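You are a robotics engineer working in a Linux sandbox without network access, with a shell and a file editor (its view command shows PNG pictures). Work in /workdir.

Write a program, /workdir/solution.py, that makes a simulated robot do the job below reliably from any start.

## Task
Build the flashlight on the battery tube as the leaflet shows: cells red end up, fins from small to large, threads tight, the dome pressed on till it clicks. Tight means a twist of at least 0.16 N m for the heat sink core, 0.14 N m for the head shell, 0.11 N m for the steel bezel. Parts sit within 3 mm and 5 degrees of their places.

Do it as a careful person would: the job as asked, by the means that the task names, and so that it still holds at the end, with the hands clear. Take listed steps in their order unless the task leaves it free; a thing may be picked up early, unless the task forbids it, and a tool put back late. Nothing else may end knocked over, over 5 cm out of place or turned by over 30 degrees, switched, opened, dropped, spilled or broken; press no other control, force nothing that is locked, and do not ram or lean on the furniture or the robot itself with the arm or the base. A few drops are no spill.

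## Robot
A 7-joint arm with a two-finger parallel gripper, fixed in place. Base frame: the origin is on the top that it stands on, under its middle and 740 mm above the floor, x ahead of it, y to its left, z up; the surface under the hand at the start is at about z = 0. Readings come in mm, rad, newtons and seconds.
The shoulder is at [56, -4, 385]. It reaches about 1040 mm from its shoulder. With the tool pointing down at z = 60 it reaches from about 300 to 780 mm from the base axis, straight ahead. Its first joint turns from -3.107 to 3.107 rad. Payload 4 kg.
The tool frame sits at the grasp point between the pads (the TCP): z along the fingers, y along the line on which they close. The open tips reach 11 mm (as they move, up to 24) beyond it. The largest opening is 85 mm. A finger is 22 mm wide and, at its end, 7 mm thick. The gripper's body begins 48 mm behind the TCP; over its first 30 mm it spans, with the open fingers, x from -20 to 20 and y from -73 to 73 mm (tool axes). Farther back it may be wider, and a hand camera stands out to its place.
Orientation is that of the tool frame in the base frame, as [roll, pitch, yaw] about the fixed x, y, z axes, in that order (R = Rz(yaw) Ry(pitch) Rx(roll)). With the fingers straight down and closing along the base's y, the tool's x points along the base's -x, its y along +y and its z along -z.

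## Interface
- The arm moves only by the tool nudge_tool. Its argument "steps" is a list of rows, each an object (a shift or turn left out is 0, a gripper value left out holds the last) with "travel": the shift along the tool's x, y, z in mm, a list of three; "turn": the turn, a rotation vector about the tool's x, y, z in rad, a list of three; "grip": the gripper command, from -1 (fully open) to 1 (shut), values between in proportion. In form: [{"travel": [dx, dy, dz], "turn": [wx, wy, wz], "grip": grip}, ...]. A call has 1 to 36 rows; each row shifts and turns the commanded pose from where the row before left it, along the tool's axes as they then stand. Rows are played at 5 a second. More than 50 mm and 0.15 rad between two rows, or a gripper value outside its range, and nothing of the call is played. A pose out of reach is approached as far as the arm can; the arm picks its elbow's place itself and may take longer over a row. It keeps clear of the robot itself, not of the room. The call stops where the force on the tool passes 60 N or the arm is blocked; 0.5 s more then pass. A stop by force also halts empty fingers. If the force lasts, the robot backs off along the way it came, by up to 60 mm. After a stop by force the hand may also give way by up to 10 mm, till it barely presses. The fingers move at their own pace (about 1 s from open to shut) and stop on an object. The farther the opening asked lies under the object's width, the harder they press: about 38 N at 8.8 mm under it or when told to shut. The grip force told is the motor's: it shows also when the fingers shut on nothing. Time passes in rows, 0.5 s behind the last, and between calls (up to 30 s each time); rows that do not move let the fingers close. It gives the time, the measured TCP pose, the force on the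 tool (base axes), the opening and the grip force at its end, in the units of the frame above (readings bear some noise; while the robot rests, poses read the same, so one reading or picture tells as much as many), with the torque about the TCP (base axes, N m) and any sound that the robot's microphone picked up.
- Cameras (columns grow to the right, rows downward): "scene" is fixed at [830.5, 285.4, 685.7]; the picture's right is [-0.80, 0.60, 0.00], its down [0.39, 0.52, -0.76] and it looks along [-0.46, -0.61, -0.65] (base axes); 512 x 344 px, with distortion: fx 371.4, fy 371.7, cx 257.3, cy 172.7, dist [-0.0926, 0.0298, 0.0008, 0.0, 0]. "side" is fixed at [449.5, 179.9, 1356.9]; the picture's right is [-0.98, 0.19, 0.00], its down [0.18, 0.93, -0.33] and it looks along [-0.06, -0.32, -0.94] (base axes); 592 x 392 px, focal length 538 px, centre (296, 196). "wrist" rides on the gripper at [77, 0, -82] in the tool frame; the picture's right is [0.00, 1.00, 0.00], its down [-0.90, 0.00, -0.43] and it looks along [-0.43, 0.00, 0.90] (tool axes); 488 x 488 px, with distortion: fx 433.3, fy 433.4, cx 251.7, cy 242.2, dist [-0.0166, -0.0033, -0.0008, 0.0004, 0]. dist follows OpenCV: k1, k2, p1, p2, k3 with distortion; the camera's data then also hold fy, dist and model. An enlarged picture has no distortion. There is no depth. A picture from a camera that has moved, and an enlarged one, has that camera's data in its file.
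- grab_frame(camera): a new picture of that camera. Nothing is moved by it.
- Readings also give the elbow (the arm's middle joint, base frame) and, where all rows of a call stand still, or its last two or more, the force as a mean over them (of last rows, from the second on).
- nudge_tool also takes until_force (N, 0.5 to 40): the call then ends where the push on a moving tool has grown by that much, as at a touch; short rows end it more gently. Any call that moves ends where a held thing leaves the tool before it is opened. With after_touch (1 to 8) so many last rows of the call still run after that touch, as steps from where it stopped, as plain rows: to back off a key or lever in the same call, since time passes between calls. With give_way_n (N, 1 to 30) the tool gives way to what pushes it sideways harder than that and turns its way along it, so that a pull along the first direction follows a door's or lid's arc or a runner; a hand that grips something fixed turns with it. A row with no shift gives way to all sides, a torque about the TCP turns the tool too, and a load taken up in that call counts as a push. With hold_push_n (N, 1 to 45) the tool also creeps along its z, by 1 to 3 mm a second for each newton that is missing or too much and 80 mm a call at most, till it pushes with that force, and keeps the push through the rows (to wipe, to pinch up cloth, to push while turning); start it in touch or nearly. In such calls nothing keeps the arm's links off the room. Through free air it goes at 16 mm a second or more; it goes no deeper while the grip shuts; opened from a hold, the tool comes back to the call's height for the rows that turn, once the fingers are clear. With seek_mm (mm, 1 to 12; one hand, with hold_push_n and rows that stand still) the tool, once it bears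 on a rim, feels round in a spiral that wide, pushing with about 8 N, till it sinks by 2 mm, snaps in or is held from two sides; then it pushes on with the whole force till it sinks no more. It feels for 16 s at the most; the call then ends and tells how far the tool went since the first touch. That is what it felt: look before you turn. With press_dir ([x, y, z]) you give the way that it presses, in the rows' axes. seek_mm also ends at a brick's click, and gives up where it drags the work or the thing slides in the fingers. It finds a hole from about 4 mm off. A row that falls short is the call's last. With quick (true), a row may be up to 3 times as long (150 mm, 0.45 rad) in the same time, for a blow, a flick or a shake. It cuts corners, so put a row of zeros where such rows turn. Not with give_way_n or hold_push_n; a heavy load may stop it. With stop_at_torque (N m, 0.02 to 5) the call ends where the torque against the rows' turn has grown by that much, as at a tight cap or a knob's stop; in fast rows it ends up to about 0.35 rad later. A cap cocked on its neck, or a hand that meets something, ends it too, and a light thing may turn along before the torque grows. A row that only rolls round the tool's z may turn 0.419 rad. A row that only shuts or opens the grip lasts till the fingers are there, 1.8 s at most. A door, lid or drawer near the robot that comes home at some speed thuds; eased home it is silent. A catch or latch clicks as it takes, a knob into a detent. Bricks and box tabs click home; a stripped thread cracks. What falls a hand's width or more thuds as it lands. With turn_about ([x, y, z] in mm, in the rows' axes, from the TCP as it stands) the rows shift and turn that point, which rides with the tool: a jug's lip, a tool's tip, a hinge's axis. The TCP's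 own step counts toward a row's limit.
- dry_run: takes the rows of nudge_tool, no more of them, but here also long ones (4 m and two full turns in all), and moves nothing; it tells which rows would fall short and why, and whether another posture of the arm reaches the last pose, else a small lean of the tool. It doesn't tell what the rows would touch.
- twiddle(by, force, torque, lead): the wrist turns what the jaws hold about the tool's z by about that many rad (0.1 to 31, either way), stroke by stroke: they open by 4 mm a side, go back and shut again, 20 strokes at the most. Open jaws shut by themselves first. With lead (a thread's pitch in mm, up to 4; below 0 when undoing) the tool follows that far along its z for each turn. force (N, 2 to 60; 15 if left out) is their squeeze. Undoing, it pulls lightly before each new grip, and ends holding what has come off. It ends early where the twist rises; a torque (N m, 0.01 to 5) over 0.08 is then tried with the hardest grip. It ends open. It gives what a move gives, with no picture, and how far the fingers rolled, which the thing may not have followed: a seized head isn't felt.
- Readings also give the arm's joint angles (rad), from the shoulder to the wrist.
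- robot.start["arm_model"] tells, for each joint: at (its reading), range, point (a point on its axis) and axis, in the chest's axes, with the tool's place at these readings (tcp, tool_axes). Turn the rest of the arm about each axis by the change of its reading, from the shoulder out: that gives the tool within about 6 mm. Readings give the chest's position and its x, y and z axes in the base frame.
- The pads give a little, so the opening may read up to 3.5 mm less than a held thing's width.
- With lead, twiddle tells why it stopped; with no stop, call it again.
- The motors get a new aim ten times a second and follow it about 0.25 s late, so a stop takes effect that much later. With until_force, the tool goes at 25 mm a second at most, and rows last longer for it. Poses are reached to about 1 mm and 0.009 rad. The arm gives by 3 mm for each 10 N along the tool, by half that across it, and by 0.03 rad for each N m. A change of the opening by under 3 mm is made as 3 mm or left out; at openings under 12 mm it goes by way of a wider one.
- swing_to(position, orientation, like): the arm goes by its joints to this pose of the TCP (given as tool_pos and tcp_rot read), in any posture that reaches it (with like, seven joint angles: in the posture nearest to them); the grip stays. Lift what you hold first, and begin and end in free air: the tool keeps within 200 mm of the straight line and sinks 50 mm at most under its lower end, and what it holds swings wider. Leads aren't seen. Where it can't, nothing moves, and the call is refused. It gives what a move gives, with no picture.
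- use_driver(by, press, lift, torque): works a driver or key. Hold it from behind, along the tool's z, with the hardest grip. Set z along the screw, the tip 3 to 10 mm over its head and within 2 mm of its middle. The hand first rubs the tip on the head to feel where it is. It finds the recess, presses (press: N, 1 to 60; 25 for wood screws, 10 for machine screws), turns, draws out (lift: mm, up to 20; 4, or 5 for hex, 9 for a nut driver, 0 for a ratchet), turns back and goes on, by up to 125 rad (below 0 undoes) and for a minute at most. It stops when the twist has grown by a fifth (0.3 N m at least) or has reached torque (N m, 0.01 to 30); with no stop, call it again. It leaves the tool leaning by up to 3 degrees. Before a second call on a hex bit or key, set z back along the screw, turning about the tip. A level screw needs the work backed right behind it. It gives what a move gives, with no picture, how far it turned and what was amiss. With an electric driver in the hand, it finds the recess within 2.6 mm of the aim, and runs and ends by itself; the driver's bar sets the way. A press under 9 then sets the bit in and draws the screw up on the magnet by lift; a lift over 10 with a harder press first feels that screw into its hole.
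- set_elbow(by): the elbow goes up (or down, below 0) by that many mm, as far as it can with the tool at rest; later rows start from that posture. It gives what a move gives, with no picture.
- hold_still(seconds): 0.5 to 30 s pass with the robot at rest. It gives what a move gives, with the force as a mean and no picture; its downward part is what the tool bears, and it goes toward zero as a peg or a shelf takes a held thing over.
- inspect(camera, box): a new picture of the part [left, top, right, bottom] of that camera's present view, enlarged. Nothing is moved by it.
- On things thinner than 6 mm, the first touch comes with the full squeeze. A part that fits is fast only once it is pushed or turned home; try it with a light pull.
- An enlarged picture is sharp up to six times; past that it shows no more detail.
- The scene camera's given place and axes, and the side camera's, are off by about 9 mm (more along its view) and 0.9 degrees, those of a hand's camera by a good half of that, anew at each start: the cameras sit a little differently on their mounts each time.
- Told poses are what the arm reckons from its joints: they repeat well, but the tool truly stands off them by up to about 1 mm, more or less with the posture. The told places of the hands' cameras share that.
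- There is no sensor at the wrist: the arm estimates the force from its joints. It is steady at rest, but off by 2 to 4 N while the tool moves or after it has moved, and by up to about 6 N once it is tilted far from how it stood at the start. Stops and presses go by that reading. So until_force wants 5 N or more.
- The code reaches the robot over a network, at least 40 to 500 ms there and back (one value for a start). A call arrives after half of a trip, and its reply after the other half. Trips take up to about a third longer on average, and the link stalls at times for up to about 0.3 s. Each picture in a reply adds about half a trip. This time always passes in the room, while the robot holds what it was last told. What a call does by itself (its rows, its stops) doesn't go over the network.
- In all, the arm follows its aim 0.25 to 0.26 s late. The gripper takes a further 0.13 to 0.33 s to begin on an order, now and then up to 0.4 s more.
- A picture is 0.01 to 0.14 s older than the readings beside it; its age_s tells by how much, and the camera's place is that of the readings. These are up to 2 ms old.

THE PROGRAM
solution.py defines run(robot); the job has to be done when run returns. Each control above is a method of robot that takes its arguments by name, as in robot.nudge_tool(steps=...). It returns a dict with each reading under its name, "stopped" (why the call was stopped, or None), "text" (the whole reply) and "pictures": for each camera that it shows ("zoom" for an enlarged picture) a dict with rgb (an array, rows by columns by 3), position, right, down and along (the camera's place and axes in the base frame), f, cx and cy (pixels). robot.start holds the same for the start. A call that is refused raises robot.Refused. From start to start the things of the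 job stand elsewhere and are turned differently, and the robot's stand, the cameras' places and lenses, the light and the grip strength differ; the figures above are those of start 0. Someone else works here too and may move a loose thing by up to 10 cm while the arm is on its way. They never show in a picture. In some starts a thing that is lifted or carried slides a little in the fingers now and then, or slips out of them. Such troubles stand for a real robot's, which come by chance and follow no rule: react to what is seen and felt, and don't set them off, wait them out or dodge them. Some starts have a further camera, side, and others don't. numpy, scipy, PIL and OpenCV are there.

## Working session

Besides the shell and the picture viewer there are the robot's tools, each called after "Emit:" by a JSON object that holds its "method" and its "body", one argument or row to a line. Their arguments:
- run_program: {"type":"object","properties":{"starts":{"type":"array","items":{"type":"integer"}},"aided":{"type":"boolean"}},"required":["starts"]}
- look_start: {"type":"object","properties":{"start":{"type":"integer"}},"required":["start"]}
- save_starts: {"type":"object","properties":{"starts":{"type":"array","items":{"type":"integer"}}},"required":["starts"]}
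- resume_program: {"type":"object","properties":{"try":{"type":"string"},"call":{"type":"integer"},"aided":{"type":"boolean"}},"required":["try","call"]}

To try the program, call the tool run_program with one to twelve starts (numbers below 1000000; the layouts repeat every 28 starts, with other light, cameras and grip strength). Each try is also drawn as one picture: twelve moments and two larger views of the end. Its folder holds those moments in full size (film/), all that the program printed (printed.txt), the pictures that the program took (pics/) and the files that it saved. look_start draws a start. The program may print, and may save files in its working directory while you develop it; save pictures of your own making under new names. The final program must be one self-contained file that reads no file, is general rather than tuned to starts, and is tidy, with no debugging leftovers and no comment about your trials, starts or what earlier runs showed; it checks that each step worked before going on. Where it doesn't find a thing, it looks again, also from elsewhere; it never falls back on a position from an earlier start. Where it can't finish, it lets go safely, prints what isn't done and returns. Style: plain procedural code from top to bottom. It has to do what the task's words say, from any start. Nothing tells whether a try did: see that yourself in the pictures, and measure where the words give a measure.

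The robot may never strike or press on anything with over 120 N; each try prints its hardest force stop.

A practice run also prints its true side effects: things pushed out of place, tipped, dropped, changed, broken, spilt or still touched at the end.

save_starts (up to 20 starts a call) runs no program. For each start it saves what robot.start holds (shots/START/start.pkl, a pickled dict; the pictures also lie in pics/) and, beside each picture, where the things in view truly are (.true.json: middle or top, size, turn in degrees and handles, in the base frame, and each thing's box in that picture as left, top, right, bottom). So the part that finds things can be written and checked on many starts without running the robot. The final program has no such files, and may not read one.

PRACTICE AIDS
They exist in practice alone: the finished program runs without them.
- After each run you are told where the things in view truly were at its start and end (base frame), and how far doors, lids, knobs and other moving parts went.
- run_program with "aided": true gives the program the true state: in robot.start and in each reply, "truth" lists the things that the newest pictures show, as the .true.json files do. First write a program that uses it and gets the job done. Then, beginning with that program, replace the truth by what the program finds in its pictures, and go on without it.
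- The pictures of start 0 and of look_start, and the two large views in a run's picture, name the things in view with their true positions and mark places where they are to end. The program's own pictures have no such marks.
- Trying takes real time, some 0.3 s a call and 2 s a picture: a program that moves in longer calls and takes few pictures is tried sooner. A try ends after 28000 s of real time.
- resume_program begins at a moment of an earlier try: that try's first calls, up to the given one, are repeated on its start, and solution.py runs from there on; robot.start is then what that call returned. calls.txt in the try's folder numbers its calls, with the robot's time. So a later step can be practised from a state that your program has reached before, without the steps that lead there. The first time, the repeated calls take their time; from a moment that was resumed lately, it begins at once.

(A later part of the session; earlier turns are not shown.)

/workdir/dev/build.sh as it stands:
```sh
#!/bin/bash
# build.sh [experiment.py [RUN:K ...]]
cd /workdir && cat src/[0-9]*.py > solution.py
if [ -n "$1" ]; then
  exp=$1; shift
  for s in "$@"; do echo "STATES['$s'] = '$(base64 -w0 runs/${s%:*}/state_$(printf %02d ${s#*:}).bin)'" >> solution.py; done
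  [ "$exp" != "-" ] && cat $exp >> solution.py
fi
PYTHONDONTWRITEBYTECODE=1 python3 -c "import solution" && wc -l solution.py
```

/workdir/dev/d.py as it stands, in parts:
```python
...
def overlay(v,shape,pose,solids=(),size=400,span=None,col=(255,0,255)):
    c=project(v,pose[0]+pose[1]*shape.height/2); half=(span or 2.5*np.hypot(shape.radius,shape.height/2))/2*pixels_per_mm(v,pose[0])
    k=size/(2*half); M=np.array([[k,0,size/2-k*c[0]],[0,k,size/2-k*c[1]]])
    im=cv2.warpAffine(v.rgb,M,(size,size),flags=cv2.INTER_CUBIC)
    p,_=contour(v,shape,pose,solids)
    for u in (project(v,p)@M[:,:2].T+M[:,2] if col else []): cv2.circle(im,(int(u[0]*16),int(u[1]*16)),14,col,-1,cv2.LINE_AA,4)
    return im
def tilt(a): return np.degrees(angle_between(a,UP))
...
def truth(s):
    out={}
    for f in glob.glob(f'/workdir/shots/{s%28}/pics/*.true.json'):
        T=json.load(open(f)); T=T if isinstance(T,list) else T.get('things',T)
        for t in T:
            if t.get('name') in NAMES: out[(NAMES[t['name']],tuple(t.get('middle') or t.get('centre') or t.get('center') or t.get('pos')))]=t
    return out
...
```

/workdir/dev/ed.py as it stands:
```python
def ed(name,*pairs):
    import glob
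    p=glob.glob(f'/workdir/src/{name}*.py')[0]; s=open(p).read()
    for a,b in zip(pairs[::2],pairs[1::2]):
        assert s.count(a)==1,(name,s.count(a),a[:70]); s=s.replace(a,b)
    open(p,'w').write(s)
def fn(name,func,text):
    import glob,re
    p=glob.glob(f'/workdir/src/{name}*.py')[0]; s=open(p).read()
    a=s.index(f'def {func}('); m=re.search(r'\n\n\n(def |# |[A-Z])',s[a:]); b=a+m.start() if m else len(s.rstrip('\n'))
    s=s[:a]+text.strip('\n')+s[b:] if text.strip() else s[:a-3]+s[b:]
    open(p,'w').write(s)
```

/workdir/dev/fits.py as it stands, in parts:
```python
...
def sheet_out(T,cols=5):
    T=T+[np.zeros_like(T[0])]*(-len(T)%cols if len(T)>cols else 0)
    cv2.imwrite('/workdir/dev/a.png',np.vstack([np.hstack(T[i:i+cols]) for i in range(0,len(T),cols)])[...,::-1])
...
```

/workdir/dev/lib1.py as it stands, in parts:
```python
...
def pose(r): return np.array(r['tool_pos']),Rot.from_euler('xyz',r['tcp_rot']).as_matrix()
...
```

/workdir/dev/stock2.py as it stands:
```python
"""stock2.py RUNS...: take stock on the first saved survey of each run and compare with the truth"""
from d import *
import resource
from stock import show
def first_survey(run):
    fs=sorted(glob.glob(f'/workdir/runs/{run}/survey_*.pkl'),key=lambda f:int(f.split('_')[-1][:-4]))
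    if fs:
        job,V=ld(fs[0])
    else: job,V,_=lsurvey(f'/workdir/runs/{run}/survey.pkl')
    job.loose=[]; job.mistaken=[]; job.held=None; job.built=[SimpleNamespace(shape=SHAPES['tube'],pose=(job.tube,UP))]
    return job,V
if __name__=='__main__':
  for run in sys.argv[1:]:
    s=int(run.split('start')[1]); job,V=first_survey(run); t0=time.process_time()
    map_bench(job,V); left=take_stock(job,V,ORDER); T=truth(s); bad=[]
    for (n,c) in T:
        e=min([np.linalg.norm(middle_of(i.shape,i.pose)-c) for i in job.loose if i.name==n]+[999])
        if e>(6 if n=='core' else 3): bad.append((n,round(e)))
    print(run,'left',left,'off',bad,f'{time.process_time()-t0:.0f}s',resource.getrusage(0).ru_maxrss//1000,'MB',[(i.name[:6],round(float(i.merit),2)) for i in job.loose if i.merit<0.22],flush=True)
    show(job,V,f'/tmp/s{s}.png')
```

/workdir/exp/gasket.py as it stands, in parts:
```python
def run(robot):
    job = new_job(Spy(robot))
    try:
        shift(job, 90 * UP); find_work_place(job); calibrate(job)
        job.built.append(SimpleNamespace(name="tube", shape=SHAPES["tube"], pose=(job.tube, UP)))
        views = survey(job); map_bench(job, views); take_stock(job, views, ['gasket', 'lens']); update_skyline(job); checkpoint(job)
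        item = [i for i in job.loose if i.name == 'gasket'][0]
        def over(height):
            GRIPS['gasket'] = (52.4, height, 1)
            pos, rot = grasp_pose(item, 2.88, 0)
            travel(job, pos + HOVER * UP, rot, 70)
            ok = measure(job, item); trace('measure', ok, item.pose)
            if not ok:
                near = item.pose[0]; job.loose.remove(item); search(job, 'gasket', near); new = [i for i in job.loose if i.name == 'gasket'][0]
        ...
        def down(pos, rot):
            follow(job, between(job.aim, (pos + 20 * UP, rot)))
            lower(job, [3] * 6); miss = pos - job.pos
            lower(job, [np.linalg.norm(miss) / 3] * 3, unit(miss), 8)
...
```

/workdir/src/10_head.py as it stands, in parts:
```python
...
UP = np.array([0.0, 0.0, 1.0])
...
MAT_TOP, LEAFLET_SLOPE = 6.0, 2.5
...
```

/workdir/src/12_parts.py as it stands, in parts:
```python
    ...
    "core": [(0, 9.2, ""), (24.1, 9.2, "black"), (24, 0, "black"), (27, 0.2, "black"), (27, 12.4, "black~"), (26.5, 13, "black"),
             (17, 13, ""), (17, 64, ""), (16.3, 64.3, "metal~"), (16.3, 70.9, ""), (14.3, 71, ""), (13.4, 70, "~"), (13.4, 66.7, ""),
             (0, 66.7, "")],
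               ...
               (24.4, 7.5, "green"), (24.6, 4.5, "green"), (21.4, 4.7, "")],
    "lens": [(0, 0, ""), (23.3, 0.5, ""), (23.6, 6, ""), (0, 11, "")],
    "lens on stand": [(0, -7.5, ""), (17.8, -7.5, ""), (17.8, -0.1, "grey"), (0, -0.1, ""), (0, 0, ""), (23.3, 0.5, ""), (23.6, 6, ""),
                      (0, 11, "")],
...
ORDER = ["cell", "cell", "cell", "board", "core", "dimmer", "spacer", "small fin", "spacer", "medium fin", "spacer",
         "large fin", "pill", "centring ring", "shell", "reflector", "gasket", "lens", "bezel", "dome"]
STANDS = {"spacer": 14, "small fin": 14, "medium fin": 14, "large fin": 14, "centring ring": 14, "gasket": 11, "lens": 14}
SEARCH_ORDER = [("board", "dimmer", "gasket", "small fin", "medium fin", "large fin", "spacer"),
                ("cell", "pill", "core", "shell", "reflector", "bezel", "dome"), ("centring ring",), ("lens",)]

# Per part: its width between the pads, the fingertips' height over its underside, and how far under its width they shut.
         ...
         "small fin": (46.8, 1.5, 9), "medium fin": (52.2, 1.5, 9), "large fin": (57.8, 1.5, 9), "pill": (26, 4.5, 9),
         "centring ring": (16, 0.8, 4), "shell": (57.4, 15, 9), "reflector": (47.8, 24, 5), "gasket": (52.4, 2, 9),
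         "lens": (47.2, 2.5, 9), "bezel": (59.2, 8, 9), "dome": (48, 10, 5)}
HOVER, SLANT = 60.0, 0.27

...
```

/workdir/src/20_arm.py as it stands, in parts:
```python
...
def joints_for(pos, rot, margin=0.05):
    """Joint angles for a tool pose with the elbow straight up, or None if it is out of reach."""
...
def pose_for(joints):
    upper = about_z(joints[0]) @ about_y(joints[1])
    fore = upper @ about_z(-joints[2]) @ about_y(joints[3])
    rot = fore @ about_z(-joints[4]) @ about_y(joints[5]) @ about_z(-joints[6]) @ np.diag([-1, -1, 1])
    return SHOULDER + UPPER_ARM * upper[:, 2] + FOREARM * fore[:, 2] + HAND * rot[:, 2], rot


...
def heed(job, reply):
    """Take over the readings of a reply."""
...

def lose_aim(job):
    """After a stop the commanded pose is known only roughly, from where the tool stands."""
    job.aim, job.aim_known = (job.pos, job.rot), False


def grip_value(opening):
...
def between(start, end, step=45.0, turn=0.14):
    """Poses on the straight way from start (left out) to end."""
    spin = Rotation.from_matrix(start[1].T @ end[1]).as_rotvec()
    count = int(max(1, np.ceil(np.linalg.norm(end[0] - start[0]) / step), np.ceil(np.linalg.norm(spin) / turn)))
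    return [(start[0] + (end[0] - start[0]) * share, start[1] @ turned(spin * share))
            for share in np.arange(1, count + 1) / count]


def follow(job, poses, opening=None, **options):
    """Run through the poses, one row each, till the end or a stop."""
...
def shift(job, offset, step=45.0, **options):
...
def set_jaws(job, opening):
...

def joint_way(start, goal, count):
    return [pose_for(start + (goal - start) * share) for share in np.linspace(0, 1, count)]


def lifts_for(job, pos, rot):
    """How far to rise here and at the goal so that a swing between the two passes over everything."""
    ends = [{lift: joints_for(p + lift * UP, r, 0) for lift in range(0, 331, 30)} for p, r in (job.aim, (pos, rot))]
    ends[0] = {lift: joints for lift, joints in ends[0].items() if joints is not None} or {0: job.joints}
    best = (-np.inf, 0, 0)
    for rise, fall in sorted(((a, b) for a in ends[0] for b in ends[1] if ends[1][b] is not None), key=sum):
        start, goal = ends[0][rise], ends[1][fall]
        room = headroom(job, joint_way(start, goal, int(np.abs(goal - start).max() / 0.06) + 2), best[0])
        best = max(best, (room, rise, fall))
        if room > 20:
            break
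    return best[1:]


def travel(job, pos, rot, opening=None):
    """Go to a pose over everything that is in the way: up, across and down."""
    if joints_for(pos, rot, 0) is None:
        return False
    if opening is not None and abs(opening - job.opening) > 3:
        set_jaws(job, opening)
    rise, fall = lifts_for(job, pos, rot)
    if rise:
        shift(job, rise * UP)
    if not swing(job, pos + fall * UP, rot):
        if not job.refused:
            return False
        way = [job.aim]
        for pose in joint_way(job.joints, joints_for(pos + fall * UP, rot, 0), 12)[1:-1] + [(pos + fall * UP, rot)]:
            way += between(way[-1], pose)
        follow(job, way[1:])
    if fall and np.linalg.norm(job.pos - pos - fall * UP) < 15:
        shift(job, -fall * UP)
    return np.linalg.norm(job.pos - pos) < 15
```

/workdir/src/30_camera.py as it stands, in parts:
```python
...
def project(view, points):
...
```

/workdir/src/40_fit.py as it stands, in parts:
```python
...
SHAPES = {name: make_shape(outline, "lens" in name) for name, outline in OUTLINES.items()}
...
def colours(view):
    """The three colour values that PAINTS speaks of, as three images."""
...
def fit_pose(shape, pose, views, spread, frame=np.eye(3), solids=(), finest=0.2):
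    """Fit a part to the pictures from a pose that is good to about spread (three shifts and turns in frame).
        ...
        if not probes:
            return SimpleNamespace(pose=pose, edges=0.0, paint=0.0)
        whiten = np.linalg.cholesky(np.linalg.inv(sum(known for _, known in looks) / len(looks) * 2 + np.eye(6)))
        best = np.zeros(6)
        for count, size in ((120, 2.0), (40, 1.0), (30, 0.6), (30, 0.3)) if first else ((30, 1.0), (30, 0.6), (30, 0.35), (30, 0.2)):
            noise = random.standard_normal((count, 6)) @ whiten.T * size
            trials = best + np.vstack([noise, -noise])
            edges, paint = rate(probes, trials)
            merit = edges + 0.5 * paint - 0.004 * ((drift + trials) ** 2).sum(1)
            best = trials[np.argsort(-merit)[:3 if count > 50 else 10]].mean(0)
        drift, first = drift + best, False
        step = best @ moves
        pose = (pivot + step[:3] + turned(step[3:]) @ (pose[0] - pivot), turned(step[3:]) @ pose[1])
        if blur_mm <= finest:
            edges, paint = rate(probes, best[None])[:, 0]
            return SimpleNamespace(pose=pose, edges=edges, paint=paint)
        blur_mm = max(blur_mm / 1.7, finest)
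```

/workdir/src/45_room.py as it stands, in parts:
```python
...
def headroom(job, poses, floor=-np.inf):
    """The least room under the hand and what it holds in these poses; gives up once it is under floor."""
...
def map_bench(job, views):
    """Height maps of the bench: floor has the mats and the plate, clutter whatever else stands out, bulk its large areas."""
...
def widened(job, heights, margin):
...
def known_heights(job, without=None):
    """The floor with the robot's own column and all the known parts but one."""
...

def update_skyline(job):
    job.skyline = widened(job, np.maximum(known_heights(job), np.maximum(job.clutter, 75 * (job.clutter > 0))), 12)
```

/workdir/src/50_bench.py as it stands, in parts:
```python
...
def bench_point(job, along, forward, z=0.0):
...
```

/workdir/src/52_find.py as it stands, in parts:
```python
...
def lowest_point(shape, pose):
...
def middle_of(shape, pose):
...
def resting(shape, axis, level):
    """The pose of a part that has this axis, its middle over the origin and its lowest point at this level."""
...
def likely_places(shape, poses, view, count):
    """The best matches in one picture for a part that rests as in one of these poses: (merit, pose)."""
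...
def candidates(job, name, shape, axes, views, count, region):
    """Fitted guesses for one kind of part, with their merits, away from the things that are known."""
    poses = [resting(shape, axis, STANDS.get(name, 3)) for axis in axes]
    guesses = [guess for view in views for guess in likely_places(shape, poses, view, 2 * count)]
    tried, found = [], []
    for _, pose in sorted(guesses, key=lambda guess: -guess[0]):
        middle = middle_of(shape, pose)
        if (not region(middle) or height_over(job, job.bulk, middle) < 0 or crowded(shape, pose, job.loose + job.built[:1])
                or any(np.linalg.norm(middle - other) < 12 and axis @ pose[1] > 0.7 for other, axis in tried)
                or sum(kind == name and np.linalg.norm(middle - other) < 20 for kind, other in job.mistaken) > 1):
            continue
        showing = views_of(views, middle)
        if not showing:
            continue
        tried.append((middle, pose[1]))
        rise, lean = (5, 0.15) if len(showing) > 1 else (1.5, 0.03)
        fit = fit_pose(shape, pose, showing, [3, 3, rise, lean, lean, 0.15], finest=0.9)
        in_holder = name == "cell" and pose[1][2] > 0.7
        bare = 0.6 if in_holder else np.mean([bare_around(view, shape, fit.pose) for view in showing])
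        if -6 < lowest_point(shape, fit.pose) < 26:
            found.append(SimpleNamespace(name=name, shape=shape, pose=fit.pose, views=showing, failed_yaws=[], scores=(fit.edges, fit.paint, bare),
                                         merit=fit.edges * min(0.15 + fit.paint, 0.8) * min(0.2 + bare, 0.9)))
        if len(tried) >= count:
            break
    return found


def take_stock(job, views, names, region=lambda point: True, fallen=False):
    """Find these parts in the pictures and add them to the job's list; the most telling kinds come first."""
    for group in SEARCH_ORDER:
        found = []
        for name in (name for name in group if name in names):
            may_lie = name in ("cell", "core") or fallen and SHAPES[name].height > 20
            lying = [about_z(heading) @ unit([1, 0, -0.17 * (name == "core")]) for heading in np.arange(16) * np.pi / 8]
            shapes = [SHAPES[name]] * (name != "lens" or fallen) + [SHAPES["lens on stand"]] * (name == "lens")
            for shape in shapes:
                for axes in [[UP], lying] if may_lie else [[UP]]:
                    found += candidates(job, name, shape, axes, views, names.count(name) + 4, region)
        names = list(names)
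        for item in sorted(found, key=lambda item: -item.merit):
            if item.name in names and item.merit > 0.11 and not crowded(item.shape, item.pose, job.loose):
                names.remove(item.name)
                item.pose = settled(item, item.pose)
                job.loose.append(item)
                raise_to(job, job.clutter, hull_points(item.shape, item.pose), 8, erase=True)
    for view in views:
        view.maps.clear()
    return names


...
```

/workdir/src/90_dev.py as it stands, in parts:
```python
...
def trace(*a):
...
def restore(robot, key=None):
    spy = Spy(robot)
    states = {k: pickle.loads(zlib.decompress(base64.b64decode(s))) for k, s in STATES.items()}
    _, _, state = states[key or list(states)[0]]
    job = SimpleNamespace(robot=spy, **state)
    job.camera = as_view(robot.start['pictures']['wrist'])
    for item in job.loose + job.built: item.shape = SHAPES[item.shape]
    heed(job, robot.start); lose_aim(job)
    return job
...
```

View /workdir/dev/a.png

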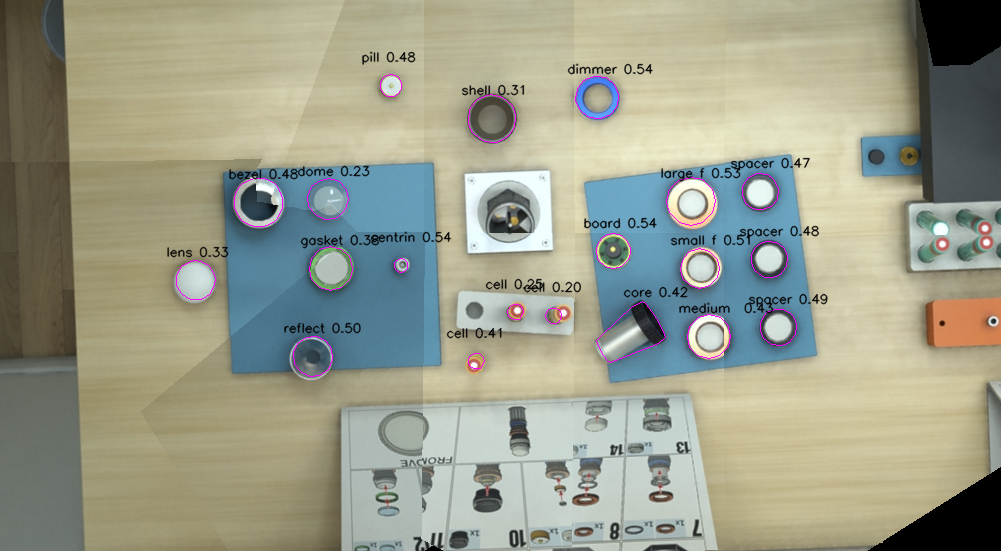

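```bash
cd /workdir && dev/py - <<'E'
from ed import *
ed('12','(17, 13, ""), (17, 64, "")','(17, 13, "metal"), (17, 64, "")',
'''(23.3, 0.5, ""), (23.6, 6, ""),
                      (0, 11, "")],''','''(23.3, 0.5, ""),
                      (23.6, 6, "mat"), (20, 6, "~"), (0, 11, "")],''')
ed('40','merit = edges + 0.5 * paint -','merit = edges + min(0.5, blur_mm ** 2) * paint -')
E
dev/build.sh; cat > /tmp/t.py <<'E'
from stock2 import *
for run in sys.argv[1:]:
    job,V=first_survey(run); map_bench(job,V); s=int(run.split('start')[1])
    take_stock(job,V,[n for n in ORDER if n in SEARCH_ORDER[0]])
    c=np.array([x for x in truth(s) if x[0]=='lens'][0][1]); print(run)
    for name,sh in(('lens','lens on stand'),('dome','dome'),('reflector','reflector'),('bezel','bezel')):
        F=sorted(candidates(job,name,SHAPES[sh],[UP],V,5,lambda p:True),key=lambda f:-f.merit)[:3]
        print('  ',name[:4],' | '.join(f"d{np.linalg.norm((f.pose[0]-c)[:2]):.0f} z{f.pose[0][2]:.0f} t{tilt(f.pose[1]):.0f} {f.scores[0]:.2f} {f.scores[1]:.2f} {f.scores[2]:.2f} ={f.merit:.2f}" for f in F),flush=True)
E
dev/py /tmp/t.py 018_start3 018_start14 018_start4 018_start20 015_start0 > /tmp/o1 2>&1 & dev/py /tmp/t.py 013_start10 014_start17 014_start19 014_start23 014_start8; wait; cat /tmp/o1
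```

```text
1425 solution.py
013_start10
   lens d1 z14 t1 0.67 0.95 1.00 =0.48 | d192 z23 t26 0.50 0.59 0.86 =0.34 | d184 z18 t5 0.46 0.67 0.95 =0.33
   dome d187 z9 t7 0.61 0.38 0.94 =0.29 | d220 z18 t1 0.77 0.20 0.70 =0.25 | d1 z-4 t5 0.60 0.28 1.00 =0.23
   refl d188 z7 t1 0.69 0.69 0.96 =0.50 | d220 z9 t9 0.44 0.44 0.62 =0.21 | d75 z-2 t22 0.44 0.44 0.09 =0.08
   beze d82 z8 t1 0.67 0.99 0.93 =0.48 | d220 z2 t1 0.38 0.63 0.97 =0.26 | d186 z1 t11 0.34 0.63 0.96 =0.24
014_start17
   lens d2 z14 t7 0.54 0.92 1.00 =0.39 | d155 z10 t8 0.37 0.76 0.72 =0.27 | d308 z24 t9 0.48 0.33 0.94 =0.21
   dome d156 z7 t6 0.64 0.84 1.00 =0.46 | d311 z7 t4 0.56 0.35 0.97 =0.25 | d397 z10 t16 0.44 0.40 0.62 =0.20
   refl d309 z-1 t3 0.57 0.57 0.97 =0.36 | d256 z10 t19 0.45 0.45 0.78 =0.24 | d156 z-0 t4 0.43 0.43 0.97 =0.22
   beze d242 z6 t6 0.62 0.63 0.99 =0.43 | d133 z6 t11 0.40 0.53 0.97 =0.25 | d400 z-2 t3 0.31 0.43 0.85 =0.16
014_start19
   lens d1 z14 t7 0.52 0.91 1.00 =0.38 | d309 z13 t7 0.39 0.67 0.96 =0.28 | d381 z22 t2 0.23 0.72 0.81 =0.16
   dome d311 z-3 t5 0.73 0.66 0.96 =0.52 | d2 z4 t2 0.48 0.35 1.00 =0.21 | d220 z9 t9 0.25 0.75 0.62 =0.16
   refl d189 z0 t2 0.61 0.61 0.83 =0.41 | d136 z15 t7 0.47 0.47 0.65 =0.25
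   beze d82 z7 t3 0.50 0.95 0.92 =0.36 | d135 z5 t6 0.44 0.40 0.98 =0.22 | d313 z1 t12 0.45 0.28 0.99 =0.17
014_start23
   lens d1 z15 t0 0.65 0.93 1.00 =0.47 | d162 z27 t11 0.53 0.57 0.77 =0.34 | d205 z18 t3 0.42 0.72 0.83 =0.30
   dome d207 z-1 t5 0.78 0.59 0.86 =0.52 | d161 z16 t21 0.68 0.43 0.82 =0.36 | d229 z8 t7 0.56 0.44 0.57 =0.26
   refl d163 z7 t0 0.67 0.67 0.86 =0.48 | d295 z10 t8 0.45 0.45 0.71 =0.25 | d222 z2 t12 0.42 0.42 0.52 =0.17
   beze d223 z4 t6 0.62 0.96 0.95 =0.45 | d159 z5 t11 0.40 0.58 0.86 =0.27 | d294 z1 t2 0.40 0.44 0.97 =0.21
014_start8
   lens d206 z29 t11 0.54 0.54 0.88 =0.33 | d2 z10 t3 0.46 0.92 0.98 =0.33 | d161 z23 t1 0.41 0.65 0.85 =0.29
   dome d161 z5 t2 0.78 0.93 1.00 =0.56 | d208 z18 t13 0.70 0.53 0.96 =0.43 | d208 z16 t10 0.65 0.52 0.96 =0.39
   refl d208 z6 t4 0.65 0.65 0.97 =0.47 | d162 z-3 t2 0.51 0.51 0.98 =0.30 | d198 z9 t8 0.51 0.51 0.81 =0.30
   beze d249 z2 t1 0.61 0.32 0.98 =0.26 | d206 z4 t14 0.35 0.68 0.97 =0.25 | d196 z6 t6 0.40 0.43 0.94 =0.21
018_start3
   lens d2 z11 t8 0.53 0.96 1.00 =0.38 | d300 z14 t1 0.42 0.65 0.98 =0.30 | d182 z9 t23 0.41 0.49 0.51 =0.19
   dome d302 z-2 t4 0.70 0.75 0.97 =0.50 | d245 z8 t17 0.73 0.31 0.94 =0.31 | d4 z2 t17 0.56 0.26 1.00 =0.20
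   refl d239 z-2 t1 0.62 0.62 0.95 =0.43 | d297 z0 t1 0.50 0.50 0.97 =0.29 | d188 z14 t6 0.40 0.40 0.39 =0.13
   beze d92 z7 t1 0.51 0.91 0.95 =0.37 | d186 z11 t6 0.40 0.56 0.91 =0.25 | d301 z2 t5 0.47 0.29 1.00 =0.19
018_start14
   lens d1 z15 t3 0.60 0.95 1.00 =0.43 | d132 z19 t9 0.43 0.69 0.89 =0.31 | d237 z26 t15 0.52 0.16 0.89 =0.15
   dome d133 z6 t3 0.79 0.90 0.96 =0.57 | d3 z-1 t14 0.58 0.30 1.00 =0.23 | d241 z7 t8 0.72 0.16 0.86 =0.20
   refl d240 z-1 t2 0.67 0.67 0.85 =0.49 | d133 z-2 t1 0.53 0.53 0.93 =0.33 | d193 z-1 t10 0.35 0.35 0.36 =0.10
   beze d185 z7 t0 0.67 0.97 0.98 =0.48 | d179 z3 t0 0.37 0.55 0.85 =0.23 | d239 z-2 t9 0.42 0.40 0.86 =0.21
018_start4
   lens d0 z14 t2 0.62 0.91 1.00 =0.45 | d104 z27 t6 0.52 0.52 0.85 =0.31 | d104 z27 t6 0.52 0.52 0.82 =0.31
   dome d196 z-0 t5 0.79 0.51 0.78 =0.47 | d103 z16 t13 0.69 0.51 0.91 =0.41 | d103 z15 t12 0.69 0.51 0.90 =0.41
   refl d104 z8 t1 0.68 0.68 0.86 =0.49 | d223 z10 t9 0.49 0.49 0.89 =0.28 | d125 z5 t10 0.39 0.39 0.53 =0.15
   beze d132 z0 t0 0.65 0.97 0.95 =0.46 | d106 z-1 t8 0.36 0.67 0.95 =0.26 | d217 z7 t3 0.43 0.39 1.00 =0.21
018_start20
   lens d1 z15 t2 0.60 0.95 1.00 =0.43 | d256 z17 t5 0.44 0.69 0.99 =0.32 | d94 z23 t3 0.50 0.26 0.89 =0.18
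   dome d257 z-2 t6 0.72 0.79 0.99 =0.52 | d97 z11 t11 0.64 0.27 0.90 =0.24 | d272 z-1 t3 0.25 0.80 0.47 =0.13
   refl d95 z2 t2 0.61 0.61 0.89 =0.41 | d150 z13 t6 0.48 0.48 0.37 =0.18 | d156 z5 t10 0.40 0.40 0.57 =0.17
   beze d85 z6 t0 0.68 1.00 0.98 =0.49 | d149 z7 t5 0.45 0.67 0.96 =0.33 | d95 z4 t13 0.35 0.51 0.91 =0.20
015_start0
   lens d1 z14 t1 0.65 0.91 1.00 =0.47 | d204 z24 t20 0.53 0.50 0.78 =0.31 | d268 z14 t1 0.35 0.62 0.85 =0.24
   dome d275 z-1 t5 0.79 0.78 0.95 =0.57 | d203 z12 t7 0.66 0.37 0.75 =0.31 | d85 z16 t9 0.47 0.35 0.31 =0.12
   refl d201 z5 t1 0.71 0.71 0.85 =0.51 | d273 z0 t3 0.54 0.54 0.94 =0.33 | d128 z8 t5 0.47 0.47 0.67 =0.25
   beze d83 z6 t0 0.68 0.92 0.94 =0.49 | d205 z4 t13 0.39 0.61 0.89 =0.27 | d132 z6 t6 0.40 0.41 0.96 =0.20
```

```bash
cd /workdir && dev/py - <<'E'
from stock2 import *
job,V=first_survey('013_start10'); map_bench(job,V); take_stock(job,V,[n for n in ORDER if n in SEARCH_ORDER[0]])
c=bench_point(job,(195-500)*1.2,(275-281)*1.2); sh=SHAPES['dome']
G=[g for v in V for g in likely_places(sh,[resting(sh,UP,3)],v,10)]; G.sort(key=lambda g:-g[0])
print([(round(float(g[0]),2),round(np.linalg.norm((g[1][0]-c)[:2]))) for g in G[:25]])
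F=candidates(job,'dome',sh,[UP],V,10,lambda p:True)
for f in F: print(round(np.linalg.norm((f.pose[0]-c)[:2])),f.pose,np.round(f.scores,2),round(f.merit,2))
f=min(F,key=lambda f:np.linalg.norm((f.pose[0]-c)[:2])); T=[]
for v in f.views:
    T.append(overlay(v,sh,f.pose,size=300,span=100)); u=project(v,c+25*UP).astype(int); print(colours(v)[:,u[1],u[0]])
from fits import sheet_out; sheet_out(T,4)
E
```

```text
[(1.41, 2), (1.36, 3), (1.35, 3), (1.23, 174), (1.16, 169), (1.15, 173), (1.12, 307), (1.1, 188), (1.09, 605), (1.06, 607), (1.06, 607), (1.06, 160), (1.04, 165), (1.03, 321), (1.03, 606), (1.0, 298), (1.0, 163), (0.98, 156), (0.97, 309), (0.97, 161), (0.97, 300), (0.96, 160), (0.93, 195), (0.9, 526), (0.89, 612)]
166 (array([841.61, 386.16,   9.2 ]), array([-0.09,  0.08,  0.99])) [0.61 0.38 0.94] 0.29
186 (array([815.17, 200.01,  -3.72]), array([-0.08, -0.03,  1.  ])) [0.6  0.28 1.  ] 0.23
406 (array([614.34, 110.95,  17.8 ]), array([-0.02, -0.01,  1.  ])) [0.77 0.2  0.7 ] 0.25
341 (array([639.86, 339.67,   0.96]), array([-0.02,  0.12,  0.99])) [0.28 0.75 0.62] 0.19
433 (array([548.07, 349.86,   1.5 ]), array([0.19, 0.02, 0.98])) [0.23 0.59 0.58] 0.13
356 (array([625.96, 237.49,   2.36]), array([-0.03, -0.01,  1.  ])) [0.3  0.61 0.23] 0.1
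124 (array([900.93, 194.24,   0.54]), array([-0.18,  0.19,  0.96])) [0.5  0.41 0.26] 0.13
421 (array([560.17, 347.36,   0.9 ]), array([0.08, 0.1 , 0.99])) [0.25 0.62 0.45] 0.13
[-0.   -0.05  0.24]
[-0.01 -0.03  0.23]
[-0.02 -0.03  0.27]
```

View /workdir/dev/a.png

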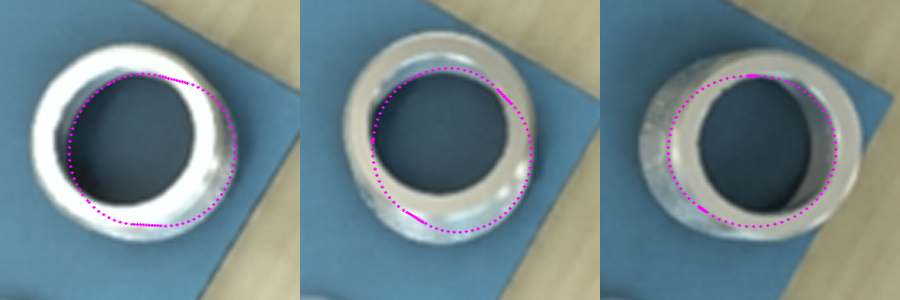

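```bash
cd /workdir && dev/py - <<'E'
from ed import *
ed('12','''SEARCH_ORDER = [("board", "dimmer", "gasket", "small fin", "medium fin", "large fin", "spacer"),
                ("cell", "pill", "core", "shell", "reflector", "bezel", "dome"), ("centring ring",), ("lens",)]
''','''SEARCH_ORDER = [("board", "dimmer", "gasket", "small fin", "medium fin", "large fin", "spacer"),
                ("cell", "pill", "core", "shell", "reflector", "bezel", "dome", "lens"), ("centring ring",)]
''','''"reflector": (47.8, 24, 5), "gasket": (52.4, 2, 9),
         "lens": (47.2, 2.5, 9), "bezel": (59.2, 8, 9), "dome": (48, 10, 5)}
''','''"reflector": (47.8, 24, 5), "gasket": (7.7, 1.8, 7.7),
         "gasket on stand": (52.4, -3.8, 1.4), "lens": (47.2, 1.2, 9), "bezel": (59.2, 8, 9), "dome": (48, 10, 5)}
''')
ed('52','''        if -6 < lowest_point(shape, fit.pose) < 26:
            found.append(SimpleNamespace(name=name, shape=shape, pose=fit.pose, views=showing, failed_yaws=[], scores=(fit.edges, fit.paint, bare),
                                         merit=fit.edges * min(0.15 + fit.paint, 0.8) * min(0.2 + bare, 0.9)))
''','''        astray = min(abs(lowest_point(shape, fit.pose) - level) for level in (2, STANDS.get(name, 2)))
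        merit = fit.edges * min(0.15 + fit.paint, 0.8) * min(0.2 + bare, 0.9) * np.interp(astray, [7, 25], [1, 0.4])
        found.append(SimpleNamespace(name=name, shape=shape, pose=fit.pose, views=showing, failed_yaws=[], merit=merit, scores=(fit.edges, fit.paint, bare)))
''','names.count(name) + 4, region)','names.count(name) + 4 + len(axes) // 4, region)',
'''                item.pose = settled(item, item.pose)
''','''                item.pose = settled(item, item.pose, item.views, 0.9)
''')
fn('52','settled','''
def settled(item, pose, views, finest):
    """A nearly upright pose made to stand exactly on the bench, a mat or the part's stand, if the pictures agree."""
    best = fit_pose(item.shape, pose, views, [1, 1, 0, 0, 0, 0], finest=finest)
    bar = 0.85 * best.edges
    for level in {0, MAT_TOP, STANDS.get(item.name, 0)}:
        if pose[1][2] > 0.98 and -5 < pose[0][2] - level < 3.5:
            fit = fit_pose(item.shape, (middle_of(item.shape, pose) * [1, 1, 0] + level * UP, UP), views, [2, 2, 0, 0, 0, 0], finest=finest)
            if fit.edges > bar:
                best, bar = fit, fit.edges
    return best.pose
''')
fn('20','lose_aim','''
def lose_aim(job):
    """After a stop the commanded pose is known only roughly, from where the tool stands."""
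    job.aim, job.aim_known = (job.pos, job.rot), False
''')
fn('20','swing','''
def reset_posture(job):
    """Bring the elbow up with the tool in place, which also makes the commanded pose known again."""
    pos, rot = job.aim
    joints = joints_for(pos, rot, 0)
    if joints is None or job.aim_known and np.abs(joints - job.joints).max() < 0.15:
        return
    trace("posture", job.aim_known, job.joints - joints, round(headroom(job, [job.aim])))
    if headroom(job, joint_way(job.joints, joints)) < 60 * np.abs(joints - job.joints).max():
        return
    try:
        reply = heed(job, job.robot.swing_to(position=pos.tolist(), like=joints.tolist(),
                                             orientation=Rotation.from_matrix(rot).as_euler("xyz").tolist()))
    except job.robot.Refused:
        return
    job.aim_known = True
    if reply["stopped"]:
        lose_aim(job)
''')
fn('20','joint_way','''
def joint_way(start, goal):
    count = int(np.abs(goal - start).max() / 0.03) + 2
    return [pose_for(start + (goal - start) * share) for share in np.linspace(0, 1, count)]
''')
fn('20','lifts_for','''
def plan_way(job, pos, rot):
    """How far to rise here and at the goal so that the way between passes over everything, and that way."""
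    ends = [{lift: joints_for(p + lift * UP, r, 0) for lift in range(0, 331, 30)} for p, r in (job.aim, (pos, rot))]
    ends[0] = {lift: joints for lift, joints in ends[0].items() if joints is not None} or {0: job.joints}
    best = (-np.inf, 0, 0, [(pos, rot)])
    for rise, fall in sorted(((a, b) for a in ends[0] for b in ends[1] if ends[1][b] is not None), key=sum):
        way = joint_way(ends[0][rise], ends[1][fall])
        room = headroom(job, way[::2], best[0])
        if room > best[0]:
            best = (room, rise, fall, way)
        if room > 25:
            break
    return best[1:]


def as_rows(start, way):
    """Poses along a finely sampled way, one for each row."""
    poses = [start]
    for pose, following in zip(way, way[1:] + [None]):
        if following is None or len(between(poses[-1], following)) > 1:
            poses += between(poses[-1], pose)
    return poses[1:]
''')
fn('20','travel','''
def travel(job, pos, rot, opening=None):
    """Go to a pose over everything that is in the way: up, across and down."""
    if joints_for(pos, rot, 0) is None:
        return False
    if opening is not None and abs(opening - job.opening) > 3:
        set_jaws(job, opening)
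    rise, fall, way = plan_way(job, pos, rot)
    if rise and shift(job, rise * UP)["stopped"]:
        return False
    if follow(job, as_rows(job.aim, way))["stopped"] or np.linalg.norm(job.pos - way[-1][0]) > 15:
        trace("fell short", job.pos, way[-1][0], job.joints, joints_for(*way[-1], 0))
        return False
    reset_posture(job)
    if fall:
        shift(job, -fall * UP)
    return np.linalg.norm(job.pos - pos) < 15
''')
fn('45','update_skyline','''
def update_skyline(job):
    heights = np.maximum(known_heights(job), np.maximum(job.clutter, 75 * (job.clutter > 0)))
    job.skyline = widened(job, heights, 16)
''')
E
dev/build.sh
dev/py dev/stock2.py 018_start3 018_start14 018_start4 018_start20 015_start0 > /tmp/o1 2>&1 & dev/py dev/stock2.py 013_start10 014_start17 014_start19 014_start23 014_start8; wait; cat /tmp/o1
```

```text
1440 solution.py
013_start10 left [] off [] 24s 249 MB [('cell', 0.2)]
014_start17 left [] off [] 24s 258 MB [('cell', 0.2)]
014_start19 left [] off [('board', 3), ('dimmer', 3), ('spacer', 3)] 24s 258 MB [('cell', 0.17)]
014_start23 left [] off [] 25s 260 MB []
014_start8 left [] off [('gasket', 5)] 25s 260 MB [('shell', 0.21), ('cell', 0.14)]
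018_start3 left [] off [('small fin', 3), ('large fin', 4)] 24s 252 MB [('cell', 0.18)]
018_start14 left [] off [] 25s 256 MB []
018_start4 left [] off [] 24s 258 MB [('cell', 0.15)]
018_start20 left [] off [] 25s 258 MB []
015_start0 left [] off [] 25s 259 MB []
```

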